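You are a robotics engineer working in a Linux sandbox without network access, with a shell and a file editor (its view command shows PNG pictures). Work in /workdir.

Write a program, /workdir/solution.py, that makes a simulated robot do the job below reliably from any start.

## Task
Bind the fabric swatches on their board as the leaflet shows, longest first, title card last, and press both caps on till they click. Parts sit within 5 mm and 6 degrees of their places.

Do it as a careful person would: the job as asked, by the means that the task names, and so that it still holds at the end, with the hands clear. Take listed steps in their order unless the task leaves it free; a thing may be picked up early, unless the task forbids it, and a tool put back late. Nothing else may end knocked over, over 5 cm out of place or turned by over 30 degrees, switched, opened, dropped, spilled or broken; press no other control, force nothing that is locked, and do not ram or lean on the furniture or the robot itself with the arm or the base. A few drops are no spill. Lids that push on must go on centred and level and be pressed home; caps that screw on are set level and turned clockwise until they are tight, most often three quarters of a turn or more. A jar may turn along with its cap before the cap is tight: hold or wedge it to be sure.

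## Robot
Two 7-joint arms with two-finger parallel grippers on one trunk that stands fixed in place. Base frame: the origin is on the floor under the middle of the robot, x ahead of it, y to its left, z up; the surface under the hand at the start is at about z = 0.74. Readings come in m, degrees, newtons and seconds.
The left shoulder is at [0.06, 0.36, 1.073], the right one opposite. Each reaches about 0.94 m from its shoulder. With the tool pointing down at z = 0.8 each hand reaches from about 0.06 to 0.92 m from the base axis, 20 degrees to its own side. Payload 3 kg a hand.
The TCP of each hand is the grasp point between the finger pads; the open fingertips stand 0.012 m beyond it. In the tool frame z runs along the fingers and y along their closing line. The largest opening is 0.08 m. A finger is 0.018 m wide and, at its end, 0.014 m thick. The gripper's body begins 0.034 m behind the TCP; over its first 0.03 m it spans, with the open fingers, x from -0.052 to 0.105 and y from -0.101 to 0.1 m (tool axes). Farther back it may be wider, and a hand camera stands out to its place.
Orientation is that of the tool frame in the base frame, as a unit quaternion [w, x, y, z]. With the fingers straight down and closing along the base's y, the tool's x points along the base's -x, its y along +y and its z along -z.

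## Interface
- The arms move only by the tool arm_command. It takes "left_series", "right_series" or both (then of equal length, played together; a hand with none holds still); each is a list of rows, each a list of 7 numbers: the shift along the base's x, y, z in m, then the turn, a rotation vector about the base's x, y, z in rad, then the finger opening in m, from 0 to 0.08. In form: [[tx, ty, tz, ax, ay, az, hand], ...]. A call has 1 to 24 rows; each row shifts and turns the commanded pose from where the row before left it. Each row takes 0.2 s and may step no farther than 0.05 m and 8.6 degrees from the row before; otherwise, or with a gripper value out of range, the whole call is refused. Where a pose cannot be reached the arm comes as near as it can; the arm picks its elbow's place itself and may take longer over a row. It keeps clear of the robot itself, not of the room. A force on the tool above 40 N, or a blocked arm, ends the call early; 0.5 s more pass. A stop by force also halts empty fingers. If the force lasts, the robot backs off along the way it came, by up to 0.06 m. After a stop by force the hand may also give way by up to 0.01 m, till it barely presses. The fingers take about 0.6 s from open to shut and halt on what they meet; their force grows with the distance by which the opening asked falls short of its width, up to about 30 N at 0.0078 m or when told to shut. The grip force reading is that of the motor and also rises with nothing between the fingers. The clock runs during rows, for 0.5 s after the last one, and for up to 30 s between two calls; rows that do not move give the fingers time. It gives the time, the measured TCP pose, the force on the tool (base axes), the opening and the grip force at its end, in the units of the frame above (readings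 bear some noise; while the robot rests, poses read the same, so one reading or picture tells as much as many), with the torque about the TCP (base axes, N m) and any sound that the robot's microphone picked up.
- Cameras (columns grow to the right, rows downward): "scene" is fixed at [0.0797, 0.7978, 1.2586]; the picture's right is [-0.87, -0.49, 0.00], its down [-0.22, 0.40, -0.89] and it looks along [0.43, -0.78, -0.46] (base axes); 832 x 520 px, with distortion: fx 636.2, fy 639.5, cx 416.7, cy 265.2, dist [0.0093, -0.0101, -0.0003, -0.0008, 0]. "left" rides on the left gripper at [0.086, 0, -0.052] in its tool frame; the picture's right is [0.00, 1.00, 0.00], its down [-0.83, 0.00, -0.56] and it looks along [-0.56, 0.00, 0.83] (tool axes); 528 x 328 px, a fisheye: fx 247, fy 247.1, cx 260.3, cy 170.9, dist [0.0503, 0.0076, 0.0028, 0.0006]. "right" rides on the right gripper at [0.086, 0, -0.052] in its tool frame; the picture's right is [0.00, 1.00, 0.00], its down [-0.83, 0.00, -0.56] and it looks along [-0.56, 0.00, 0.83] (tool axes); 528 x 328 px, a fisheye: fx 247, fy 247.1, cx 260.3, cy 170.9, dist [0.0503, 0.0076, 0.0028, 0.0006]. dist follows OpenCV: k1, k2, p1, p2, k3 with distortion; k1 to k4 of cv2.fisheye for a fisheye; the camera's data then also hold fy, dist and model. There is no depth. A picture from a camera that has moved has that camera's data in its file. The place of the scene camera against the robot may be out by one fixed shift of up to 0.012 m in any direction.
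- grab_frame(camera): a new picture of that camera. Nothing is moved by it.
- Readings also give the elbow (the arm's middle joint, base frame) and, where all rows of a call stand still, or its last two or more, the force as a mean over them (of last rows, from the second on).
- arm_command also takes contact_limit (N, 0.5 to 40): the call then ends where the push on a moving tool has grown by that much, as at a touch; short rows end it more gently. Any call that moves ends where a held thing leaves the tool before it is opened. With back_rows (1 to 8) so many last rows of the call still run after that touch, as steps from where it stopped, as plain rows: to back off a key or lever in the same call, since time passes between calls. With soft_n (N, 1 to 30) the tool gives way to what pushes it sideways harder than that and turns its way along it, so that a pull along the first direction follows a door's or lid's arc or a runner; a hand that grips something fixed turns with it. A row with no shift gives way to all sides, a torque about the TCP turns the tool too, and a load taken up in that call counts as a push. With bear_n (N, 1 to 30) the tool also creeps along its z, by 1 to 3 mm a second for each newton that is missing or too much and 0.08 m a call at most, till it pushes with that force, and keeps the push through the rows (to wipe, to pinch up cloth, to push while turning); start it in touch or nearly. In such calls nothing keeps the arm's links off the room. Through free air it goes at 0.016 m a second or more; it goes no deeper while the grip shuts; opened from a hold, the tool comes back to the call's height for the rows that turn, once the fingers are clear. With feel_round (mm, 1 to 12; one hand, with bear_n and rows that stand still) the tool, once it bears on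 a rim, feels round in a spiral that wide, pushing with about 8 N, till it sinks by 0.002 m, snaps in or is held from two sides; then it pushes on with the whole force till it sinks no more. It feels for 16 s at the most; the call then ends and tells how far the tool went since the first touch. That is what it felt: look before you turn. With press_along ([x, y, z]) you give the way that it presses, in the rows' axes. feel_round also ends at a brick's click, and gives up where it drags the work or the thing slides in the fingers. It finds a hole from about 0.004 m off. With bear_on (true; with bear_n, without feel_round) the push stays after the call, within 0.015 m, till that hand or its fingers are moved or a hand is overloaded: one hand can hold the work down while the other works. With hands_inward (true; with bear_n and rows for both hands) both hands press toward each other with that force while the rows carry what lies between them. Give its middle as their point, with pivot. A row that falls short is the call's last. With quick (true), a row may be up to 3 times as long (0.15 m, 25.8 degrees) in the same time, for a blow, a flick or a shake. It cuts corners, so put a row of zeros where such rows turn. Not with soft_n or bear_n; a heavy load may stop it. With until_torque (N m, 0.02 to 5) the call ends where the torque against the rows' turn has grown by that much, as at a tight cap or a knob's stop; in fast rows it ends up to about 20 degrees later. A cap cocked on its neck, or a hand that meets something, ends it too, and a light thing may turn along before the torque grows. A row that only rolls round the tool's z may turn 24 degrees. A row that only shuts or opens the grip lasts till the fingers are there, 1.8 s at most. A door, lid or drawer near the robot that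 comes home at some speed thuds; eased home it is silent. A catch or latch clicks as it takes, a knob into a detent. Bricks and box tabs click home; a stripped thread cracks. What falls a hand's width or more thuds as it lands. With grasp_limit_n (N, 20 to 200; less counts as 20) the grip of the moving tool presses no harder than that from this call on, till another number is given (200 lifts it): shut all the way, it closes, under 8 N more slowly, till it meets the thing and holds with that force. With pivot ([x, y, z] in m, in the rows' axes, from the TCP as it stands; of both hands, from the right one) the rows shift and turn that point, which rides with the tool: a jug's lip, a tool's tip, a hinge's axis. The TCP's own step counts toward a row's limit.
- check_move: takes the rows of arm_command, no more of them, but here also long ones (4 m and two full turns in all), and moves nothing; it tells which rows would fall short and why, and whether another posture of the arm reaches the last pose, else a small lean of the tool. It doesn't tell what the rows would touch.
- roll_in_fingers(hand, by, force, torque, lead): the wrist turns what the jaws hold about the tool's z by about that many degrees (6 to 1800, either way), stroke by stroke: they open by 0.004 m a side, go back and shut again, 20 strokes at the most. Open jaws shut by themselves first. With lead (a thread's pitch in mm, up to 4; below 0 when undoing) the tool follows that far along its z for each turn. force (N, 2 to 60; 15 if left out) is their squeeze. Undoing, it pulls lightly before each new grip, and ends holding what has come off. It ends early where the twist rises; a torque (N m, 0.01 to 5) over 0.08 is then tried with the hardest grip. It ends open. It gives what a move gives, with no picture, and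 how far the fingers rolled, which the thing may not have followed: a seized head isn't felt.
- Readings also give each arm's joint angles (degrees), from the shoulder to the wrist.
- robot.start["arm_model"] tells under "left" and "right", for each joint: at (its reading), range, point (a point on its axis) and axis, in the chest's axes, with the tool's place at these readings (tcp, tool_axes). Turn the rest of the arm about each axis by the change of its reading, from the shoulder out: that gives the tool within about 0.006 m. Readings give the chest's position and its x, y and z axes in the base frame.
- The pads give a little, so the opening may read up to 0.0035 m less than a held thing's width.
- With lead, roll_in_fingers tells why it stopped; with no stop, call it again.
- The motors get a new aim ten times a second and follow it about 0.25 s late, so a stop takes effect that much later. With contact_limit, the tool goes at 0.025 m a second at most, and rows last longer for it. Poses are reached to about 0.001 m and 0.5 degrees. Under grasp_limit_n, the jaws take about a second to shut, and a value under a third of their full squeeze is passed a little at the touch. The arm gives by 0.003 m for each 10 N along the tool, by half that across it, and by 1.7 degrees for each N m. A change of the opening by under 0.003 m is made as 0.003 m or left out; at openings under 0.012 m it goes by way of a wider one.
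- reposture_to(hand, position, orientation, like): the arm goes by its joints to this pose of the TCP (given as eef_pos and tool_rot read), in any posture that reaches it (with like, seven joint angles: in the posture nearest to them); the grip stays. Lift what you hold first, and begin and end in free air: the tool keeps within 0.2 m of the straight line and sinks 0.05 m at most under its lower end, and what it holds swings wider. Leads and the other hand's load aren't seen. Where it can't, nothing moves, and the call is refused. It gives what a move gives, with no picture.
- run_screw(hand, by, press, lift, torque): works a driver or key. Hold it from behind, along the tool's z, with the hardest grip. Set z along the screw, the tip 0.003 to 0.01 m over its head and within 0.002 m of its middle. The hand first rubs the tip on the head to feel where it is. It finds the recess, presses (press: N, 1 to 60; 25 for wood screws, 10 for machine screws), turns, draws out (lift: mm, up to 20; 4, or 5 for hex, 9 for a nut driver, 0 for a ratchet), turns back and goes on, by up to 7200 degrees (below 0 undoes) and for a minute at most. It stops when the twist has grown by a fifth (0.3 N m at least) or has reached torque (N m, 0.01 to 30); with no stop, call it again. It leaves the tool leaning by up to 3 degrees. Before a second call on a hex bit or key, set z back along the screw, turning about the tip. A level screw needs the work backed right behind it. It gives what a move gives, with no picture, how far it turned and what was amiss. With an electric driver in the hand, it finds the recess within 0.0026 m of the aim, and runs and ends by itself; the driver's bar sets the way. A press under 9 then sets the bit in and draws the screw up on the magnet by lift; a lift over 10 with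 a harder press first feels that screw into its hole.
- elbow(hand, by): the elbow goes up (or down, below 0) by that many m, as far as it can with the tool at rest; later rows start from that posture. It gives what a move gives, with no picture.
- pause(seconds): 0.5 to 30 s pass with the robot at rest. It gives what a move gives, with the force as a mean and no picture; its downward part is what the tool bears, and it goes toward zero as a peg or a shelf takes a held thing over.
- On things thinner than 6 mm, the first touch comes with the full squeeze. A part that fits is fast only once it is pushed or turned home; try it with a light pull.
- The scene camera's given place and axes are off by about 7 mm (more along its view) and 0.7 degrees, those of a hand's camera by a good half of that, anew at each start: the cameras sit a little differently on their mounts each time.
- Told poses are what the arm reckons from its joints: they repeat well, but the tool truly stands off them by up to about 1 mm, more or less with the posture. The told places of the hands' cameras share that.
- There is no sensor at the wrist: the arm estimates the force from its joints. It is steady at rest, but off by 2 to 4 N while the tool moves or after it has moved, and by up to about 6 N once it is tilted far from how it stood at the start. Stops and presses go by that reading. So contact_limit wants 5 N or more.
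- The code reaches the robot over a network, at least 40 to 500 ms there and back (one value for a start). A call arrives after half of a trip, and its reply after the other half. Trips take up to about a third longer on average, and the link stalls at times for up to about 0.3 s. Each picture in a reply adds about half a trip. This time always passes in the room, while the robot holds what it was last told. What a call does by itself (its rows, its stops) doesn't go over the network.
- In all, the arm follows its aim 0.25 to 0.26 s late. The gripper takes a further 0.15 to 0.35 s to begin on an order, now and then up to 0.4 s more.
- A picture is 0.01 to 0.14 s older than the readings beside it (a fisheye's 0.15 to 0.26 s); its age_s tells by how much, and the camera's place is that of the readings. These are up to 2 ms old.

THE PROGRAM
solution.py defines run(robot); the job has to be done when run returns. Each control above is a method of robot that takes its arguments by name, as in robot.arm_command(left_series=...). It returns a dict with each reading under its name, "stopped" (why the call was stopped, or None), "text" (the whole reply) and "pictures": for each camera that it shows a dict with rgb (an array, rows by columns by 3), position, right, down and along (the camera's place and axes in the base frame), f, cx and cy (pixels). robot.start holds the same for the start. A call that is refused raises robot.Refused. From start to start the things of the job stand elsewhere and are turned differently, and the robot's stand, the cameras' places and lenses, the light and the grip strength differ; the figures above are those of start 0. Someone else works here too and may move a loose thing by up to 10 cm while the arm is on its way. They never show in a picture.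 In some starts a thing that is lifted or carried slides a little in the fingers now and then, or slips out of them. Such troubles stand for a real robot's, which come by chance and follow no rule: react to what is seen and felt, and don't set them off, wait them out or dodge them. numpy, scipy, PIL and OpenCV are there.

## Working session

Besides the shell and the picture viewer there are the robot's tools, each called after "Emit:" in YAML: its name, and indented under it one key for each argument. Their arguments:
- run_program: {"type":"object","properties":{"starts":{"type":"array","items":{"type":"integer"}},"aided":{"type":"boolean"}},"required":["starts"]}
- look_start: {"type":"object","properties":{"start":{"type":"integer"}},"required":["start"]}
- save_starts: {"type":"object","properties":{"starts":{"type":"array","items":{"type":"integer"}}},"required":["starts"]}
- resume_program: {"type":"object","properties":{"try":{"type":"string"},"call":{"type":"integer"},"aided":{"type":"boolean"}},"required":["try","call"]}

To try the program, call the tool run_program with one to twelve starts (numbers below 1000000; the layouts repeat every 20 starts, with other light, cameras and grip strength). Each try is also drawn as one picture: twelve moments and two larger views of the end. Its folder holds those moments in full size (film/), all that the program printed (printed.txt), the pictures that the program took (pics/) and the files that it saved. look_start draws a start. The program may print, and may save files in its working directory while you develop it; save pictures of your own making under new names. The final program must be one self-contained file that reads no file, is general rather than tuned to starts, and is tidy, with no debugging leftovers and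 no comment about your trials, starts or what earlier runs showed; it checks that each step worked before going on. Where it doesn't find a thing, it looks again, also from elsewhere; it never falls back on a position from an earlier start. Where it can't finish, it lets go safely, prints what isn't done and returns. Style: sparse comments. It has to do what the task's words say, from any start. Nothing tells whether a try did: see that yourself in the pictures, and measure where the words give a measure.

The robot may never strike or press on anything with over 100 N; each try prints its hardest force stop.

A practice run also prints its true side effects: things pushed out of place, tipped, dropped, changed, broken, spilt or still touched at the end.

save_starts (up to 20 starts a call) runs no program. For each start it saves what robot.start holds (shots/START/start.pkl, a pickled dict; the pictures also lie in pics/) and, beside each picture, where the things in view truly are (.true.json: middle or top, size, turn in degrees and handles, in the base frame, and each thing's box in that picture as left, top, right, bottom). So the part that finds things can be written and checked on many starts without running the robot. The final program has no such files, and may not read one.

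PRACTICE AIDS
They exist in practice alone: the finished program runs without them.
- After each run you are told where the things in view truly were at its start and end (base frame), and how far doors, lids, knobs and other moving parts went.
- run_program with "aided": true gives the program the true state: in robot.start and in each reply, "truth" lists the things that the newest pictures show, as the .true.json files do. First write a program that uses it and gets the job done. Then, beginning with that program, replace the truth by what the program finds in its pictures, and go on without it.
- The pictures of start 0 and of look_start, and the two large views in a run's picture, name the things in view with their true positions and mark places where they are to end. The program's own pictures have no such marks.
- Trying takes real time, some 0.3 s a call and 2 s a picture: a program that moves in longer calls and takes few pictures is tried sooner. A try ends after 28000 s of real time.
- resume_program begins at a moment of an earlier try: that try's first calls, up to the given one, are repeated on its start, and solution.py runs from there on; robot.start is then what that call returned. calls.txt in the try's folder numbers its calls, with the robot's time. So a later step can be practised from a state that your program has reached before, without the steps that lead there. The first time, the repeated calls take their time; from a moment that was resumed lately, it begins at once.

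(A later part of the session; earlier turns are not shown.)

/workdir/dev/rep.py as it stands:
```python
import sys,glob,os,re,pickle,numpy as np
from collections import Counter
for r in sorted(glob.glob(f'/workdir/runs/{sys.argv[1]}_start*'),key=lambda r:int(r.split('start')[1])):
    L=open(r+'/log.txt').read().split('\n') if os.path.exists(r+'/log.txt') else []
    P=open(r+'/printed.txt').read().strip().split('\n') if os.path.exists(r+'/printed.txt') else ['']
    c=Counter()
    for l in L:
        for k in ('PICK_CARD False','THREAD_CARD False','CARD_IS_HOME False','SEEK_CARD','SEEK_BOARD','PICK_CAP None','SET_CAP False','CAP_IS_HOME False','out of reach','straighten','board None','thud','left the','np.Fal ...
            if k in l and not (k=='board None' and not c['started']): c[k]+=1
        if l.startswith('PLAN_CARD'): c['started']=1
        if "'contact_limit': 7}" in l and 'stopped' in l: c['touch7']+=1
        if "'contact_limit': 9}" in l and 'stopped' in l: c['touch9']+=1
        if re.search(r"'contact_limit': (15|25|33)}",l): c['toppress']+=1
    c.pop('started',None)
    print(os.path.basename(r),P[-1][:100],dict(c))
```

Emit:
run_program:
  starts: [1,9,10,11,12,13,14,15,16,17,18,19]
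  aided: true

```text
start 1: the program ran to its end; ended at 401 s after 304 calls; force stops 0; side effects: none; picture: runs/016_start1/film.png
truly, at the start (base frame, m): swatch board middle [0.677, 0.0, 0.771], turned -90.0 degrees; fabric swatch middle [0.58, -0.214, 0.753], turned -79.0 degrees; fabric swatch middle [0.591, 0.302, 0.753], turned -102.0 degrees; fabric swatch middle [0.554, 0.132, 0.753], turned -102.0 degrees; fabric swatch middle [0.614, -0.384, 0.753], turned -79.0 degrees; fabric swatch middle [0.609, 0.387, 0.753], turned -102.0 degrees; fabric swatch middle [0.563, -0.128, 0.753], turned -79.0 degrees; fabric swatch middle [0.572, 0.217, 0.753], turned -102.0 degrees; title card middle [0.597, -0.299, 0.753], turned -79.0 degrees; brass cap middle [0.514, -0.043, 0.748], turned -96.0 degrees; brass cap middle [0.537, -0.001, 0.748], turned -144.0 degrees; card rest middle [0.589, -0.256, 0.745], turned -79.0 degrees; card rest middle [0.582, 0.26, 0.745], turned -102.0 degrees
truly, at the end (base frame, m): swatch board middle [0.679, 0.0, 0.771], turned -90.0 degrees; fabric swatch middle [0.675, 0.0, 0.754], turned -90.0 degrees; fabric swatch middle [0.683, 0.0, 0.759], turned -90.0 degrees; fabric swatch middle [0.691, 0.0, 0.764], turned -90.0 degrees; fabric swatch middle [0.698, 0.0, 0.769], turned -90.0 degrees; fabric swatch middle [0.706, -0.001, 0.774], turned -90.0 degrees; fabric swatch middle [0.713, 0.0, 0.779], turned -90.0 degrees; fabric swatch middle [0.721, 0.0, 0.784], turned -90.0 degrees; title card middle [0.728, 0.0, 0.789], turned -90.0 degrees; brass cap middle [0.653, 0.177, 0.748], turned -121.0 degrees; brass cap middle [0.746, 0.016, 0.8], turned -117.0 degrees; card rest middle [0.582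, 0.26, 0.745], turned -102.0 degrees; card rest middle [0.589, -0.256, 0.745], turned -79.0 degrees; mitten pack middle [0.64, -0.78, 0.748], turned -4.0 degrees; folded bib middle [0.5, -0.78, 0.748], turned 3.0 degrees
Not done: a cap is out of reach; 8 cards and 1 caps are on.

start 9: the program ran to its end; ended at 353 s after 246 calls; force stops 0; side effects: none; picture: runs/016_start9/film.png
truly, at the start (base frame, m): swatch board middle [0.718, 0.018, 0.771], turned -91.0 degrees; fabric swatch middle [0.671, -0.168, 0.753], turned -89.0 degrees; fabric swatch middle [0.673, 0.326, 0.753], turned -74.0 degrees; fabric swatch middle [0.722, 0.159, 0.753], turned -74.0 degrees; fabric swatch middle [0.672, -0.342, 0.753], turned -89.0 degrees; fabric swatch middle [0.648, 0.41, 0.753], turned -74.0 degrees; fabric swatch middle [0.67, -0.081, 0.753], turned -89.0 degrees; fabric swatch middle [0.697, 0.243, 0.753], turned -74.0 degrees; title card middle [0.672, -0.255, 0.753], turned -89.0 degrees; brass cap middle [0.812, -0.086, 0.748], turned 92.0 degrees; brass cap middle [0.542, -0.152, 0.748], turned 167.0 degrees; card rest middle [0.671, -0.211, 0.745], turned -89.0 degrees; card rest middle [0.685, 0.285, 0.745], turned -74.0 degrees
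truly, at the end (base frame, m): swatch board middle [0.719, 0.018, 0.771], turned -90.0 degrees; fabric swatch middle [0.715, 0.018, 0.754], turned -90.0 degrees; fabric swatch middle [0.723, 0.018, 0.759], turned -90.0 degrees; fabric swatch middle [0.73, 0.018, 0.764], turned -90.0 degrees; fabric swatch middle [0.737, 0.017, 0.769], turned -90.0 degrees; fabric swatch middle [0.745, 0.016, 0.774], turned -90.0 degrees; fabric swatch middle [0.752, 0.017, 0.779], turned -90.0 degrees; fabric swatch middle [0.76, 0.017, 0.784], turned -90.0 degrees; title card middle [0.767, 0.018, 0.789], turned -89.0 degrees; brass cap middle [0.812, -0.086, 0.748], turned 92.0 degrees; brass cap middle [0.542, -0.152, 0.748], turned 167.0 degrees; card rest middle [0.685, 0.285, 0.745], turned -74.0 degrees; card rest middle [0.671, -0.211, 0.745], turned -89.0 degrees; folded bib middle [0.55, -0.78, 0.748], turned 3.0 degrees; mitten pack middle [0.69, -0.78, 0.748], turned -4.0 degrees
Not done: a cap is out of reach; 8 cards and 0 caps are on.

start 10: the program ran to its end; ended at 721 s after 397 calls; force stops 0; side effects: none; picture: runs/016_start10/film.png
truly, at the start (base frame, m): swatch board middle [0.688, -0.037, 0.771], turned -98.0 degrees; fabric swatch middle [0.702, -0.224, 0.753], turned -93.0 degrees; fabric swatch middle [0.755, 0.237, 0.753], turned -96.0 degrees; fabric swatch middle [0.737, 0.064, 0.753], turned -96.0 degrees; fabric swatch middle [0.692, -0.397, 0.753], turned -93.0 degrees; fabric swatch middle [0.764, 0.324, 0.753], turned -96.0 degrees; fabric swatch middle [0.707, -0.137, 0.753], turned -93.0 degrees; fabric swatch middle [0.746, 0.151, 0.753], turned -96.0 degrees; title card middle [0.697, -0.311, 0.753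], turned -93.0 degrees; brass cap middle [0.544, 0.028, 0.748], turned -126.0 degrees; brass cap middle [0.474, -0.083, 0.748], turned 64.0 degrees; card rest middle [0.7, -0.267, 0.745], turned -93.0 degrees; card rest middle [0.751, 0.194, 0.745], turned -96.0 degrees
truly, at the end (base frame, m): swatch board middle [0.69, -0.036, 0.771], turned -97.0 degrees; fabric swatch middle [0.687, -0.035, 0.754], turned -97.0 degrees; fabric swatch middle [0.694, -0.037, 0.759], turned -97.0 degrees; fabric swatch middle [0.702, -0.037, 0.764], turned -98.0 degrees; fabric swatch middle [0.709, -0.038, 0.769], turned -97.0 degrees; fabric swatch middle [0.717, -0.039, 0.774], turned -97.0 degrees; fabric swatch middle [0.724, -0.04, 0.779], turned -97.0 degrees; fabric swatch middle [0.731, -0.042, 0.784], turned -97.0 degrees; title card middle [0.739, -0.042, 0.789], turned -97.0 degrees; brass cap middle [0.759, -0.028, 0.8], turned -107.0 degrees; brass cap middle [0.755, -0.06, 0.8], turned 5.0 degrees; card rest middle [0.7, -0.267, 0.745], turned -93.0 degrees; card rest middle [0.751, 0.191, 0.745], turned -96.0 degrees; folded bib middle [0.55, -0.83, 0.748], turned 3.0 degrees
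Done: all cards are bound and both caps clicked.

start 11: the program ran to its end; ended at 406 s after 288 calls; force stops 0; side effects: none; picture: runs/016_start11/film.png
truly, at the start (base frame, m): swatch board middle [0.637, 0.1, 0.771], turned -58.0 degrees; fabric swatch middle [0.715, -0.138, 0.753], turned -101.0 degrees; fabric swatch middle [0.599, 0.421, 0.753], turned -81.0 degrees; fabric swatch middle [0.628, 0.249, 0.753], turned -81.0 degrees; fabric swatch middle [0.681, -0.308, 0.753], turned -101.0 degrees; fabric swatch middle [0.585, 0.507, 0.753], turned -81.0 degrees; fabric swatch middle [0.732, -0.052, 0.753], turned -101.0 degrees; fabric swatch middle [0.614, 0.335, 0.753], turned -81.0 degrees; title card middle [0.698, -0.223, 0.753], turned -101.0 degrees; brass cap middle [0.467, 0.18, 0.748], turned 75.0 degrees; brass cap middle [0.48, 0.027, 0.748], turned -17.0 degrees; card rest middle [0.606, 0.378, 0.745], turned -81.0 degrees; card rest middle [0.707, -0.18, 0.745], turned -101.0 degrees
truly, at the end (base frame, m): swatch board middle [0.639, 0.1, 0.771], turned -58.0 degrees; fabric swatch middle [0.637, 0.099, 0.754], turned -58.0 degrees; fabric swatch middle [0.643, 0.102, 0.759], turned -58.0 degrees; fabric swatch middle [0.649, 0.105, 0.764], turned -58.0 degrees; fabric swatch middle [0.655, 0.109, 0.769], turned -58.0 degrees; fabric swatch middle [0.662, 0.114, 0.774], turned -58.0 degrees; fabric swatch middle [0.668, 0.118, 0.779], turned -58.0 degrees; fabric swatch middle [0.675, 0.122, 0.784], turned -58.0 degrees; title card middle [0.681, 0.126, 0.789], turned -58.0 degrees; brass cap middle [0.688, 0.149, 0.8], turned 56.0 degrees; brass cap middle [0.705, 0.122, 0.8], turned -44.0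 degrees; card rest middle [0.606, 0.378, 0.745], turned -81.0 degrees; mitten pack middle [0.64, -0.68, 0.748], turned -4.0 degrees; folded bib middle [0.5, -0.68, 0.748], turned 3.0 degrees; card rest middle [0.707, -0.18, 0.745], turned -101.0 degrees; teal mailer left inner wall middle [0.538, -0.786, 0.741], turned to 0.0 degrees (shut 90.0, open 0.0)
truly, parts that move: teal mailer left inner wall turns from 90 (shut) to 0 (open) degrees: 0 at the start, 0 to 0 on the way, 0 at the end
Done: all cards are bound and both caps clicked.

start 12: the program ran to its end; ended at 340 s after 160 calls; force stops 0; side effects: none; picture: runs/016_start12/film.png
truly, at the start (base frame, m): swatch board middle [0.737, 0.052, 0.771], turned 85.0 degrees; fabric swatch middle [0.724, -0.131, 0.753], turned -90.0 degrees; fabric swatch middle [0.703, 0.33, 0.753], turned -101.0 degrees; fabric swatch middle [0.669, 0.159, 0.753], turned -101.0 degrees; fabric swatch middle [0.724, -0.305, 0.753], turned -90.0 degrees; fabric swatch middle [0.72, 0.415, 0.753], turned -101.0 degrees; fabric swatch middle [0.724, -0.044, 0.753], turned -90.0 degrees; fabric swatch middle [0.686, 0.245, 0.753], turned -101.0 degrees; title card middle [0.724, -0.218, 0.753], turned -90.0 degrees; brass cap middle [0.52, 0.287, 0.748], turned 109.0 degrees; brass cap middle [0.606, -0.048, 0.748], turned -140.0 degrees; card rest middle [0.724, -0.174, 0.745], turned -90.0 degrees; card rest middle [0.695, 0.287, 0.745], turned -101.0 degrees; swatch leaflet middle [0.959, 0.053, 0.873], turned -92.0 degrees
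truly, at the end (base frame, m): swatch board middle [0.737, 0.052, 0.771], turned 85.0 degrees; fabric swatch middle [0.741, 0.052, 0.754], turned 85.0 degrees; fabric swatch middle [0.733, 0.052, 0.759], turned 85.0 degrees; fabric swatch middle [0.669, 0.159, 0.753], turned -101.0 degrees; fabric swatch middle [0.724, -0.305, 0.753], turned -90.0 degrees; fabric swatch middle [0.72, 0.415, 0.753], turned -101.0 degrees; fabric swatch middle [0.724, -0.044, 0.753], turned -90.0 degrees; fabric swatch middle [0.686, 0.245, 0.753], turned -101.0 degrees; title card middle [0.724, -0.218, 0.753], turned -90.0 degrees; brass cap middle [0.52, 0.287, 0.748], turned 109.0 degrees; brass cap middle [0.606, -0.048, 0.748], turned -140.0 degrees; card rest middle [0.695, 0.287, 0.745], turned -101.0 degrees; mitten pack middle [0.64, -0.73, 0.748], turned -4.0 degrees; folded bib middle [0.5, -0.73, 0.748], turned 3.0 degrees; card rest middle [0.724, -0.174, 0.745], turned -90.0 degrees; teal mailer left inner wall middle [0.538, -0.836, 0.741], turned to 0.0 degrees (shut 90.0, open 0.0)
truly, parts that move: teal mailer left inner wall turns from 90 (shut) to 0 (open) degrees: 0 at the start, 0 to 0 on the way, 0 at the end
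Not done: card 3 could not be put on the posts; 2 cards and 0 caps are on.

start 13: the program ran to its end; ended at 349 s after 250 calls; force stops 1, the hardest at 40 N; side effects: none; picture: runs/016_start13/film.png
truly, at the start (base frame, m): swatch board middle [0.499, 0.04, 0.771], turned -89.0 degrees; fabric swatch middle [0.7, -0.135, 0.753], turned -72.0 degrees; fabric swatch middle [0.745, 0.269, 0.753], turned -94.0 degrees; fabric swatch middle [0.731, 0.095, 0.753], turned -94.0 degrees; fabric swatch middle [0.755, -0.3, 0.753], turned -72.0 degrees; fabric swatch middle [0.752, 0.356, 0.753], turned -94.0 degrees; fabric swatch middle [0.672, -0.052, 0.753], turned -72.0 degrees; fabric swatch middle [0.738, 0.182, 0.753], turned -94.0 degrees; title card middle [0.727, -0.217, 0.753], turned -72.0 degrees; brass cap middle [0.611, 0.222, 0.748], turned -157.0 degrees; brass cap middle [0.517, -0.141, 0.748], turned 136.0 degrees; card rest middle [0.742, 0.225, 0.745], turned -94.0 degrees; card rest middle [0.713, -0.176, 0.745], turned -72.0 degrees
truly, at the end (base frame, m): swatch board middle [0.501, 0.039, 0.771], turned -89.0 degrees; fabric swatch middle [0.497, 0.038, 0.754], turned -89.0 degrees; fabric swatch middle [0.505, 0.039, 0.759], turned -89.0 degrees; fabric swatch middle [0.512, 0.039, 0.764], turned -89.0 degrees; fabric swatch middle [0.52, 0.039, 0.769], turned -89.0 degrees; fabric swatch middle [0.528, 0.04, 0.774], turned -89.0 degrees; fabric swatch middle [0.535, 0.04, 0.779], turned -90.0 degrees; fabric swatch middle [0.542, 0.04, 0.784], turned -90.0 degrees; title card middle [0.55, 0.04, 0.789], turned -90.0 degrees; brass cap middle [0.568, 0.056, 0.8], turned 143.0 degrees; brass cap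 middle [0.569, 0.024, 0.8], turned 76.0 degrees; card rest middle [0.742, 0.225, 0.745], turned -94.0 degrees; card rest middle [0.713, -0.176, 0.745], turned -72.0 degrees; folded bib middle [0.55, -0.78, 0.748], turned 3.0 degrees
Done: all cards are bound and both caps clicked.

start 14: the program ran to its end; ended at 420 s after 280 calls; force stops 0; side effects: none; picture: runs/016_start14/film.png
truly, at the start (base frame, m): swatch board middle [0.591, 0.006, 0.771], turned -74.0 degrees; fabric swatch middle [0.675, -0.202, 0.753], turned -90.0 degrees; fabric swatch middle [0.675, 0.309, 0.753], turned -90.0 degrees; fabric swatch middle [0.676, 0.135, 0.753], turned -90.0 degrees; fabric swatch middle [0.675, -0.376, 0.753], turned -90.0 degrees; fabric swatch middle [0.675, 0.396, 0.753], turned -90.0 degrees; fabric swatch middle [0.675, -0.115, 0.753], turned -90.0 degrees; fabric swatch middle [0.676, 0.222, 0.753], turned -90.0 degrees; title card middle [0.675, -0.289, 0.753], turned -90.0 degrees; brass cap middle [0.557, 0.192, 0.748], turned -175.0 degrees; brass cap middle [0.495, -0.421, 0.748], turned -3.0 degrees; card rest middle [0.675, 0.266, 0.745], turned -90.0 degrees; card rest middle [0.675, -0.246, 0.745], turned -90.0 degrees; swatch leaflet middle [0.93, 0.011, 0.873], turned -102.0 degrees
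truly, at the end (base frame, m): swatch board middle [0.592, 0.006, 0.771], turned -74.0 degrees; fabric swatch middle [0.589, 0.005, 0.754], turned -74.0 degrees; fabric swatch middle [0.596, 0.007, 0.759], turned -74.0 degrees; fabric swatch middle [0.603, 0.009, 0.764], turned -74.0 degrees; fabric swatch middle [0.611, 0.012, 0.769], turned -74.0 degrees; fabric swatch middle [0.619, 0.013, 0.774], turned -75.0 degrees; fabric swatch middle [0.625, 0.015, 0.779], turned -74.0 degrees; fabric swatch middle [0.632, 0.018, 0.784], turned -74.0 degrees; title card middle [0.639, 0.02, 0.789], turned -74.0 degrees; brass cap middle [0.653, 0.04, 0.8], turned 143.0 degrees; brass cap middle [0.662, 0.009, 0.8], turned -5.0 degrees; card rest middle [0.675, 0.266, 0.745], turned -90.0 degrees; card rest middle [0.675, -0.246, 0.745], turned -90.0 degrees; mitten pack middle [0.64, -0.78, 0.748], turned -4.0 degrees; folded bib middle [0.5, -0.78, 0.748], turned 3.0 degrees
Done: all cards are bound and both caps clicked.

start 15: the program ran to its end; ended at 173 s after 102 calls; force stops 0; side effects: none; picture: runs/016_start15/film.png
truly, at the start (base frame, m): swatch board middle [0.694, 0.103, 0.771], turned 95.0 degrees; fabric swatch middle [0.611, -0.097, 0.753], turned -77.0 degrees; fabric swatch middle [0.802, 0.391, 0.753], turned -87.0 degrees; fabric swatch middle [0.81, 0.217, 0.753], turned -87.0 degrees; fabric swatch middle [0.65, -0.267, 0.753], turned -77.0 degrees; fabric swatch middle [0.799, 0.478, 0.753], turned -87.0 degrees; fabric swatch middle [0.592, -0.012, 0.753], turned -77.0 degrees; fabric swatch middle [0.806, 0.304, 0.753], turned -87.0 degrees; title card middle [0.631, -0.182, 0.753], turned -77.0 degrees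; brass cap middle [0.536, 0.116, 0.748], turned 67.0 degrees; brass cap middle [0.554, 0.161, 0.748], turned 65.0 degrees; card rest middle [0.621, -0.139, 0.745], turned -77.0 degrees; card rest middle [0.804, 0.348, 0.745], turned -87.0 degrees
truly, at the end (base frame, m): swatch board middle [0.694, 0.103, 0.771], turned 95.0 degrees; fabric swatch middle [0.698, 0.103, 0.754], turned 95.0 degrees; fabric swatch middle [0.69, 0.103, 0.759], turned 95.0 degrees; fabric swatch middle [0.729, 0.153, 0.758], turned 76.0 degrees; fabric swatch middle [0.65, -0.267, 0.753], turned -77.0 degrees; fabric swatch middle [0.799, 0.478, 0.753], turned -87.0 degrees; fabric swatch middle [0.592, -0.012, 0.753], turned -77.0 degrees; fabric swatch middle [0.806, 0.304, 0.753], turned -87.0 degrees; title card middle [0.631, -0.182, 0.753], turned -77.0 degrees; brass cap middle [0.536, 0.116, 0.748], turned 67.0 degrees; brass cap middle [0.554, 0.161, 0.748], turned 65.0 degrees; folded bib middle [0.55, -0.68, 0.748], turned 3.0 degrees; card rest middle [0.804, 0.348, 0.745], turned -87.0 degrees; mitten pack middle [0.69, -0.68, 0.748], turned -4.0 degrees; card rest middle [0.621, -0.139, 0.745], turned -77.0 degrees; teal mailer left inner wall middle [0.588, -0.786, 0.741], turned to 0.0 degrees (shut 90.0, open 0.0)
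truly, parts that move: teal mailer left inner wall turns from 90 (shut) to 0 (open) degrees: 0 at the start, 0 to 0 on the way, 0 at the end
Not done: card 3 is out of reach; 2 cards and 0 caps are on.

start 16: the program ran to its end; ended at 387 s after 270 calls; force stops 0; side effects: swatch cap is still touched; picture: runs/016_start16/film.png
truly, at the start (base frame, m): swatch board middle [0.715, 0.006, 0.771], turned -90.0 degrees; fabric swatch middle [0.606, -0.2, 0.753], turned -81.0 degrees; fabric swatch middle [0.596, 0.276, 0.753], turned -71.0 degrees; fabric swatch middle [0.652, 0.111, 0.753], turned -71.0 degrees; fabric swatch middle [0.633, -0.372, 0.753], turned -81.0 degrees; fabric swatch middle [0.568, 0.359, 0.753], turned -71.0 degrees; fabric swatch middle [0.592, -0.114, 0.753], turned -81.0 degrees; fabric swatch middle [0.624, 0.194, 0.753], turned -71.0 degrees; title card middle [0.62, -0.286, 0.753], turned -81.0 degrees; brass cap middle [0.56, -0.04, 0.748], turned 34.0 degrees; brass cap middle [0.772, -0.108, 0.748], turned 118.0 degrees; card rest middle [0.61, 0.235, 0.745], turned -71.0 degrees; card rest middle [0.613, -0.243, 0.745], turned -81.0 degrees
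truly, at the end (base frame, m): swatch board middle [0.715, 0.007, 0.771], turned -89.0 degrees; fabric swatch middle [0.712, 0.007, 0.754], turned -90.0 degrees; fabric swatch middle [0.719, 0.007, 0.759], turned -89.0 degrees; fabric swatch middle [0.727, 0.007, 0.764], turned -90.0 degrees; fabric swatch middle [0.734, 0.007, 0.769], turned -90.0 degrees; fabric swatch middle [0.742, 0.007, 0.774], turned -90.0 degrees; fabric swatch middle [0.75, 0.007, 0.779], turned -90.0 degrees; fabric swatch middle [0.757, 0.007, 0.784], turned -90.0 degrees; title card middle [0.765, 0.007, 0.789], turned -90.0 degrees; brass cap middle [0.56, -0.04, 0.748], turned 34.0 degrees; brass cap middle [0.577, -0.438, 0.913], turned 53.0 degrees; card rest middle [0.613, -0.243, 0.745], turned -81.0 degrees; card rest middle [0.61, 0.235, 0.745], turned -71.0 degrees; folded bib middle [0.55, -0.78, 0.748], turned 3.0 degrees; mitten pack middle [0.69, -0.78, 0.748], turned -4.0 degrees
Not done: a cap would not go on its post; 8 cards and 0 caps are on.

start 17: the program ran to its end; ended at 477 s after 299 calls; force stops 0; side effects: none; picture: runs/016_start17/film.png
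truly, at the start (base frame, m): swatch board middle [0.661, -0.006, 0.771], turned -86.0 degrees; fabric swatch middle [0.623, -0.217, 0.753], turned -75.0 degrees; fabric swatch middle [0.681, 0.306, 0.753], turned -94.0 degrees; fabric swatch middle [0.669, 0.132, 0.753], turned -94.0 degrees; fabric swatch middle [0.667, -0.385, 0.753], turned -75.0 degrees; fabric swatch middle [0.687, 0.392, 0.753], turned -94.0 degrees; fabric swatch middle [0.601, -0.132, 0.753], turned -75.0 degrees; fabric swatch middle [0.675, 0.219, 0.753], turned -94.0 degrees; title card middle [0.645, -0.301, 0.753], turned -75.0 degrees; brass cap middle [0.56, 0.331, 0.748], turned -123.0 degrees; brass cap middle [0.525, -0.009, 0.748], turned -14.0 degrees; card rest middle [0.678, 0.262, 0.745], turned -94.0 degrees; card rest middle [0.634, -0.259, 0.745], turned -75.0 degrees
truly, at the end (base frame, m): swatch board middle [0.664, -0.006, 0.771], turned -86.0 degrees; fabric swatch middle [0.66, -0.006, 0.754], turned -86.0 degrees; fabric swatch middle [0.668, -0.006, 0.759], turned -86.0 degrees; fabric swatch middle [0.675, -0.005, 0.764], turned -86.0 degrees; fabric swatch middle [0.683, -0.004, 0.769], turned -86.0 degrees; fabric swatch middle [0.691, -0.004, 0.774], turned -86.0 degrees; fabric swatch middle [0.698, -0.003, 0.779], turned -86.0 degrees; fabric swatch middle [0.705, -0.003, 0.784], turned -87.0 degrees; title card middle [0.713, -0.003, 0.789], turned -87.0 degrees; brass cap middle [0.732, -0.017, 0.8], turned 155.0 degrees; brass cap middle [0.73, 0.015, 0.8], turned -62.0 degrees; card rest middle [0.634, -0.259, 0.745], turned -75.0 degrees; card rest middle [0.678, 0.262, 0.745], turned -94.0 degrees; mitten pack middle [0.59, -0.78, 0.748], turned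 -4.0 degrees; folded bib middle [0.45, -0.78, 0.748], turned 3.0 degrees
Done: all cards are bound and both caps clicked.

start 18: the program ran to its end; ended at 351 s after 278 calls; force stops 0; side effects: none; picture: runs/016_start18/film.png
truly, at the start (base frame, m): swatch board middle [0.693, -0.036, 0.771], turned -69.0 degrees; fabric swatch middle [0.72, -0.241, 0.753], turned -101.0 degrees; fabric swatch middle [0.664, 0.276, 0.753], turned -87.0 degrees; fabric swatch middle [0.673, 0.102, 0.753], turned -87.0 degrees; fabric swatch middle [0.687, -0.412, 0.753], turned -101.0 degrees; fabric swatch middle [0.659, 0.363, 0.753], turned -87.0 degrees; fabric swatch middle [0.737, -0.156, 0.753], turned -101.0 degrees; fabric swatch middle [0.668, 0.189, 0.753], turned -87.0 degrees; title card middle [0.704, -0.327, 0.753], turned -101.0 degrees; brass cap middle [0.52, -0.151, 0.748], turned -152.0 degrees; brass cap middle [0.514, -0.075, 0.748], turned 16.0 degrees; card rest middle [0.666, 0.232, 0.745], turned -87.0 degrees; card rest middle [0.712, -0.284, 0.745], turned -101.0 degrees
truly, at the end (base frame, m): swatch board middle [0.696, -0.036, 0.771], turned -70.0 degrees; fabric swatch middle [0.693, -0.038, 0.754], turned -69.0 degrees; fabric swatch middle [0.7, -0.034, 0.759], turned -70.0 degrees; fabric swatch middle [0.707, -0.031, 0.764], turned -70.0 degrees; fabric swatch middle [0.714, -0.029, 0.769], turned -70.0 degrees; fabric swatch middle [0.721, -0.026, 0.774], turned -70.0 degrees; fabric swatch middle [0.728, -0.024, 0.779], turned -69.0 degrees; fabric swatch middle [0.735, -0.021, 0.784], turned -69.0 degrees; title card middle [0.743, -0.019, 0.789], turned -70.0 degrees; brass cap middle [0.754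, 0.003, 0.8], turned -163.0 degrees; brass cap middle [0.765, -0.027, 0.8], turned -24.0 degrees; card rest middle [0.712, -0.284, 0.745], turned -101.0 degrees; card rest middle [0.666, 0.232, 0.745], turned -87.0 degrees; mitten pack middle [0.64, -0.78, 0.748], turned -4.0 degrees; folded bib middle [0.5, -0.78, 0.748], turned 3.0 degrees
Done: all cards are bound and both caps clicked.

start 19: the program ran to its end; ended at 393 s after 268 calls; force stops 0; side effects: none; picture: runs/016_start19/film.png
truly, at the start (base frame, m): swatch board middle [0.665, 0.14, 0.771], turned -99.0 degrees; fabric swatch middle [0.73, -0.114, 0.753], turned -77.0 degrees; fabric swatch middle [0.677, 0.416, 0.753], turned -89.0 degrees; fabric swatch middle [0.679, 0.242, 0.753], turned -89.0 degrees; fabric swatch middle [0.77, -0.284, 0.753], turned -77.0 degrees; fabric swatch middle [0.676, 0.503, 0.753], turned -89.0 degrees; fabric swatch middle [0.71, -0.03, 0.753], turned -77.0 degrees; fabric swatch middle [0.678, 0.329, 0.753], turned -89.0 degrees; title card middle [0.75, -0.199, 0.753], turned -77.0 degrees; brass cap middle [0.819, 0.089, 0.748], turned 36.0 degrees; brass cap middle [0.543, -0.013, 0.748], turned 119.0 degrees; card rest middle [0.678, 0.372, 0.745], turned -89.0 degrees; card rest middle [0.74, -0.157, 0.745], turned -77.0 degrees
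truly, at the end (base frame, m): swatch board middle [0.667, 0.14, 0.771], turned -98.0 degrees; fabric swatch middle [0.664, 0.14, 0.754], turned -98.0 degrees; fabric swatch middle [0.672, 0.14, 0.759], turned -98.0 degrees; fabric swatch middle [0.679, 0.138, 0.764], turned -98.0 degrees; fabric swatch middle [0.686, 0.138, 0.769], turned -98.0 degrees; fabric swatch middle [0.694, 0.137, 0.774], turned -98.0 degrees; fabric swatch middle [0.701, 0.136, 0.779], turned -98.0 degrees; fabric swatch middle [0.708, 0.135, 0.784], turned -98.0 degrees; title card middle [0.716, 0.133, 0.789], turned -98.0 degrees; brass cap middle [0.736, 0.147, 0.8], turned 97.0 degrees; brass cap middle [0.731, 0.115, 0.8], turned 179.0 degrees; card rest middle [0.678, 0.372, 0.745], turned -89.0 degrees; folded bib middle [0.6, -0.68, 0.748], turned 3.0 degrees; mitten pack middle [0.74, -0.68, 0.748], turned -4.0 degrees; card rest middle [0.74, -0.157, 0.745], turned -77.0 degrees; teal mailer left inner wall middle [0.638, -0.786, 0.741], turned to 0.0 degrees (shut 90.0, open 0.0)
truly, parts that move: teal mailer left inner wall turns from 90 (shut) to 0 (open) degrees: 0 at the start, 0 to 0 on the way, 0 at the end
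Done: all cards are bound and both caps clicked.
```

```bash
cd /workdir; python3 dev/rep.py 016; echo; grep -v "look\|PARK" runs/016_start1/log.txt | tail -n 22 | cut -c1-190; echo; grep -n -B3 -A3 "40 N\|above" runs/016_start13/log.txt | cut -c1-260 | head -20
```

```text
016_start1 Not done: a cap is out of reach; 8 cards and 1 caps are on. {'board None': 11, 'SEEK_BOARD': 9, 'thud': 1, 'left the': 1, 'SET_CAP False': 1, 'PICK_CAP None': 1}
016_start9 Not done: a cap is out of reach; 8 cards and 0 caps are on. {'out of reach': 2}
016_start10 Done: all cards are bound and both caps clicked. {'left the': 2, 'THREAD_CARD False': 2, 'SEEK_CARD': 2, 'out of reach': 2, 'straighten': 1, 'board None': 9, 'SEEK_BOARD': 1, 'thud': 1, 'touch7': 4}
016_start11 Done: all cards are bound and both caps clicked. {'left the': 1, 'THREAD_CARD False': 1, 'SEEK_CARD': 1, 'touch7': 2}
016_start12 Not done: card 3 could not be put on the posts; 2 cards and 0 caps are on. {'SEEK_CARD': 12, 'PICK_CARD False': 12}
016_start13 Done: all cards are bound and both caps clicked. {'touch9': 1}
016_start14 Done: all cards are bound and both caps clicked. {'touch7': 2}
016_start15 Not done: card 3 is out of reach; 2 cards and 0 caps are on. {'SEEK_CARD': 2, 'PICK_CARD False': 1, 'thud': 1, 'left the': 1, 'THREAD_CARD False': 1}
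016_start16 Not done: a cap would not go on its post; 8 cards and 0 caps are on. {'board None': 12, 'SEEK_BOARD': 12}
016_start17 Done: all cards are bound and both caps clicked. {'touch7': 2}
016_start18 Done: all cards are bound and both caps clicked. {'touch7': 2}
016_start19 Done: all cards are bound and both caps clicked. {}

  board ([746.6, -0.2, 802.0], -0.3, 32.1, 0.9)
SEEK_BOARD None
  play r 7 {} -> [0.7401, 0.012, 0.8351] hd -60.0 F [0.7, 0.5, 1.7] T [0.28, 0.07, 0.09] op 0.0163 25.6 t 363.1    [33, 61, 1, 58, -27, 64, -74]
REGARD_CAP [0.7, 3.7, -3.9]
  board None
  play r 7 {} -> [0.6912, 0.0946, 0.9003] hd -60.0 F [0.2, -1.7, -0.1] T [0.27, 0.03, 0.12] op 0.0085 0.0 t 365.3 stopped in row 7 (right hand): the held thing left the tool; the commanded p
  board ([746.7, -0.6, 802.0], -0.6, 32.0, 0.9)
SEEK_BOARD None
  play r 7 {} -> [0.7395, 0.0107, 0.8348] hd -60.0 F [0.0, 2.1, -0.2] T [-0.11, 0.02, 0.01] op 0.0007 0.1 t 367.5    [32, 61, 2, 59, -27, 64, -74]
REGARD_CAP None
SET_CAP False
  play r 4 {} -> [0.7394, 0.0107, 0.8348] hd -60.0 F [0.0, 2.1, -0.2] T [-0.11, 0.02, 0.01] op 0.0337 0.0 t 369.4    [32, 61, 2, 59, -27, 64, -74]
  play r 19 {} -> [0.5796, -0.4397, 0.92] hd -34.9 F [0.6, -0.4, -0.2] T [0.05, 0.07, 0.1] op 0.0337 0.0 t 373.9    [-13, 8, 5, 135, -5, 33, -150]
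  play l 20 {} -> [0.7204, 0.0106, 0.8995] hd 180.0 F [0.7, -0.7, 3.4] T [0.03, 0.18, -0.06] op 0.0683 0.0 t 378.4    [54, 54, -39, 72, 34, 65, 12]
PLAN_CAP (1, 'right', 23, 0.034, 10.0, [651.8, 176.5, 756.0])
  play l 22 {} -> [0.5796, 0.4397, 0.9203] hd 35.0 F [0.6, 1.0, 2.7] T [-0.25, 0.12, -0.02] op 0.0683 0.0 t 384.9    [26, 9, -34, 135, 5, 33, -157]
  play r 21 {} -> [0.6136, 0.1709, 0.8358] hd 9.9 F [1.3, 2.2, -0.2] T [-0.23, 0.16, -0.13] op 0.0337 0.0 t 389.6    [36, 50, 11, 85, -40, 32, -116]
  play r 3 {} -> [0.6535, 0.1762, 0.8358] hd 9.9 F [-0.1, -0.7, 0.6] T [0.14, 0.02, 0.07] op 0.0337 0.0 t 390.9    [34, 56, 13, 74, -38, 36, -122]
  play r 3 {'contact_limit': 9} -> [0.6533, 0.1772, 0.7802] hd 10.1 F [-0.8, -0.7, 1.1] T [0.07, -0.05, 0.09] op 0.0337 0.1 t 393.9    [35, 62, 11, 71, -40, 33, -120]
PICK_CAP None
PLAN_CAP None
  play r 24 {} -> [0.5793, -0.4406, 0.9202] hd -34.9 F [0.3, -0.2, -0.4] T [-0.04, 0.2, 0.21] op 0.0337 0.0 t 400.7    [-13, 8, 5, 135, -5, 33, -150]

349-  play r 3 {} -> [0.5167, -0.1405, 0.8345] hd 0.1 F [0.2, 0.3, 0.2] T [-0.03, 0.02, -0.07] op 0.0347 0.1 t 321.2    [55, 19, -26, 138, 18, 21, -166]
350-  play r 3 {'contact_limit': 9} -> [0.5163, -0.1392, 0.7786] hd 0.1 F [-0.4, 0.2, -0.8] T [0.11, -0.12, 0.11] op 0.0347 0.1 t 324.2    [48, 28, -18, 136, 23, 14, -170]
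351-  look v079.pkl
352:  play r 2 {'contact_limit': 9} -> [0.5169, -0.1401, 0.7536] hd 0.1 F [0.2, 0.8, -0.5] T [0.0, 0.02, -0.01] op 0.0347 0.1 t 326.5 stopped in row 2 (right hand): the force on the tool passed its limit at 40 N (the readings are from after the   [46, 32, -15,
353-  play r 4 {'grasp_limit_n': 25} -> [0.5168, -0.1402, 0.7536] hd 0.1 F [0.1, 0.8, -0.4] T [0.01, 0.03, 0.0] op 0.0162 21.8 t 328.7    [46, 32, -15, 135, 27, 11, -173]
354-  look v080.pkl
355-  play r 4 {} -> [0.5163, -0.1403, 0.8404] hd -0.0 F [-0.7, 1.0, -0.4] T [0.05, -0.16, -0.02] op 0.0162 21.3 t 330.2    [55, 18, -27, 139, 15, 21, -164]
```

```bash
cd /workdir; grep -v "look\|PARK" runs/016_start12/log.txt | tail -n 12 | cut -c1-230; echo;  grep -v "look\|PARK" runs/016_start15/log.txt | tail -n 16 | cut -c1-230; echo; grep -v "look\|PARK" runs/016_start16/log.txt | tail -n 42 | head -16 | cut -c1-230
```

```text
PICK_CARD False
PLAN_CARD (2, 'left', ('pos', [-80.0, 0.0, 2.0], 'lean -4.0', 'roll -0.0', 'yaw -0.0'), 0.072, [724.4, 148.5, 756.0], -11.5, 0.0)
  play l 28 {} -> [0.6475, 0.1643, 0.8297] hd -11.2 F [-0.3, 0.5, 1.1] T [-0.09, -0.13, 0.09] op 0.0724 0.0 t 310.0    [-25, 47, 48, 106, -43, 52, -147]
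  play l 30 {} -> [0.72, 0.1489, 0.9001] hd 179.8 F [-1.8, 0.5, 1.0] T [-0.17, -0.24, -0.16] op 0.0724 0.0 t 317.9    [3, 37, 18, 92, -13, 52, 25]
SEEK_CARD None
PICK_CARD False
PLAN_CARD (2, 'left', ('pos', [-80.0, 0.0, 2.0], 'lean -4.0', 'roll -0.0', 'yaw -0.0'), 0.072, [724.3, 148.5, 756.0], -11.4, 0.0)
  play l 28 {} -> [0.6452, 0.1638, 0.8294] hd -11.0 F [1.5, 0.4, 2.0] T [-0.13, 0.16, 0.01] op 0.0724 0.1 t 326.4    [-26, 47, 49, 106, -43, 52, -147]
  play l 30 {} -> [0.7204, 0.1492, 0.9002] hd 179.7 F [-1.9, 0.6, 1.3] T [-0.16, -0.17, 0.02] op 0.0724 0.0 t 334.4    [3, 37, 18, 92, -13, 52, 25]
SEEK_CARD None
PICK_CARD False
  play l 22 {} -> [0.5798, 0.4395, 0.9199] hd 35.4 F [-0.2, -0.1, 1.3] T [0.04, -0.13, -0.03] op 0.0724 0.0 t 340.3    [-47, 10, 38, 135, -15, 33, -142]

  play l 28 {} -> [0.8324, 0.2181, 0.8296] hd 3.1 F [0.2, 0.0, 0.1] T [0.19, 0.19, 0.09] op 0.0723 0.1 t 145.8    [-12, 58, 30, 79, -50, 35, -138]
  play l 3 {'contact_limit': 9} -> [0.8309, 0.2198, 0.7864] hd 2.6 F [-1.0, -0.7, 0.8] T [0.17, 0.15, 0.02] op 0.0723 0.0 t 148.7    [-11, 62, 28, 77, -51, 33, -137]
  play l 2 {'contact_limit': 9} -> [0.8308, 0.2201, 0.7585] hd 2.6 F [1.5, 0.4, 1.4] T [0.18, 0.3, 0.1] op 0.0723 0.0 t 151.1    [-10, 66, 27, 74, -52, 32, -138]
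  play l 4 {'grasp_limit_n': 20} -> [0.8308, 0.2201, 0.7585] hd 2.6 F [1.5, 0.3, 1.5] T [0.18, 0.32, 0.1] op 0.0554 18.6 t 153.4    [-10, 66, 27, 74, -52, 32, -138]
  play l 4 {} -> [0.8311, 0.2198, 0.8393] hd 2.6 F [0.8, -1.2, -0.2] T [0.23, 0.15, 0.16] op 0.0554 18.5 t 154.8    [-14, 57, 32, 80, -50, 37, -139]
PICK_CARD True
REGARD ('pos', [-35.1, -0.9, 1.6], 'lean 20.4', 'roll 1.6', 'yaw -0.4')
  play l 26 {} -> [0.7181, 0.1247, 0.84] hd 154.3 F [0.6, -0.7, 0.0] T [0.12, 0.07, -0.05] op 0.0273 0.1 t 160.0 stopped in row 20 (left hand): the held thing left the tool; the commanded pose is now the measured one ['heard: thud
REGARD None
THREAD_CARD False
  play l 4 {} -> [0.7181, 0.1247, 0.8396] hd 154.3 F [0.7, -0.8, 0.1] T [0.08, 0.1, -0.04] op 0.0723 0.1 t 162.3    [13, 58, 13, 61, -13, 82, 0]
  play l 10 {} -> [0.7183, 0.1244, 0.9009] hd 180.0 F [0.2, -0.1, 0.3] T [0.06, 0.06, -0.04] op 0.0723 0.0 t 164.9    [11, 38, 10, 90, -8, 53, 24]
  play l 5 {} -> [0.6377, 0.195, 0.8997] hd 179.9 F [-0.2, -0.8, -0.3] T [0.1, 0.14, 0.02] op 0.0723 0.0 t 166.8    [6, 22, 11, 116, -6, 42, 20]
SEEK_CARD None
PLAN_CARD None
  play l 22 {} -> [0.5808, 0.4404, 0.92] hd 34.9 F [0.3, -1.1, 0.0] T [0.1, 0.04, 0.03] op 0.0723 0.1 t 172.5    [-27, 8, 19, 135, -10, 33, -146]

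REGARD_CAP [-0.2, 0.5, 0.6]
  board None
  play r 8 {} -> [0.6988, -0.0618, 0.8999] hd 40.0 F [-0.2, -0.2, 2.1] T [-0.06, 0.08, -0.04] op 0.0163 24.1 t 352.8    [-14, 41, 37, 110, -47, 10, -165]
  board ([783.3, 8.6, 802.0], 1.0, 31.9, 0.8)
SEEK_BOARD None
  play r 7 {} -> [0.783, 0.0084, 0.8345] hd 40.1 F [0.5, -1.1, 2.1] T [-0.08, 0.09, 0.14] op 0.0163 24.5 t 355.2    [-1, 63, 34, 78, -46, 19, -170]
REGARD_CAP [0.2, 0.6, 0.6]
  board None
  play r 8 {} -> [0.6992, -0.0628, 0.9008] hd 40.0 F [-0.2, 0.1, 1.2] T [-0.01, 0.01, 0.01] op 0.0163 24.5 t 357.8    [-14, 40, 37, 110, -46, 10, -166]
  board ([783.7, 8.8, 802.0], 0.6, 32.3, 0.9)
SEEK_BOARD None
  play r 7 {} -> [0.7835, 0.0088, 0.8346] hd 40.1 F [0.3, 0.5, 1.8] T [-0.07, 0.01, -0.03] op 0.0163 24.2 t 360.2    [0, 62, 33, 78, -45, 19, -171]
REGARD_CAP [-0.2, 0.4, 0.6]
  board None
  play r 8 {} -> [0.6987, -0.0623, 0.8999] hd 40.0 F [0.2, 0.1, 2.1] T [-0.1, 0.09, -0.05] op 0.0163 24.4 t 362.8    [-14, 40, 37, 110, -47, 10, -165]
  board ([783.3, 8.7, 802.0], 0.2, 32.1, 0.9)
```

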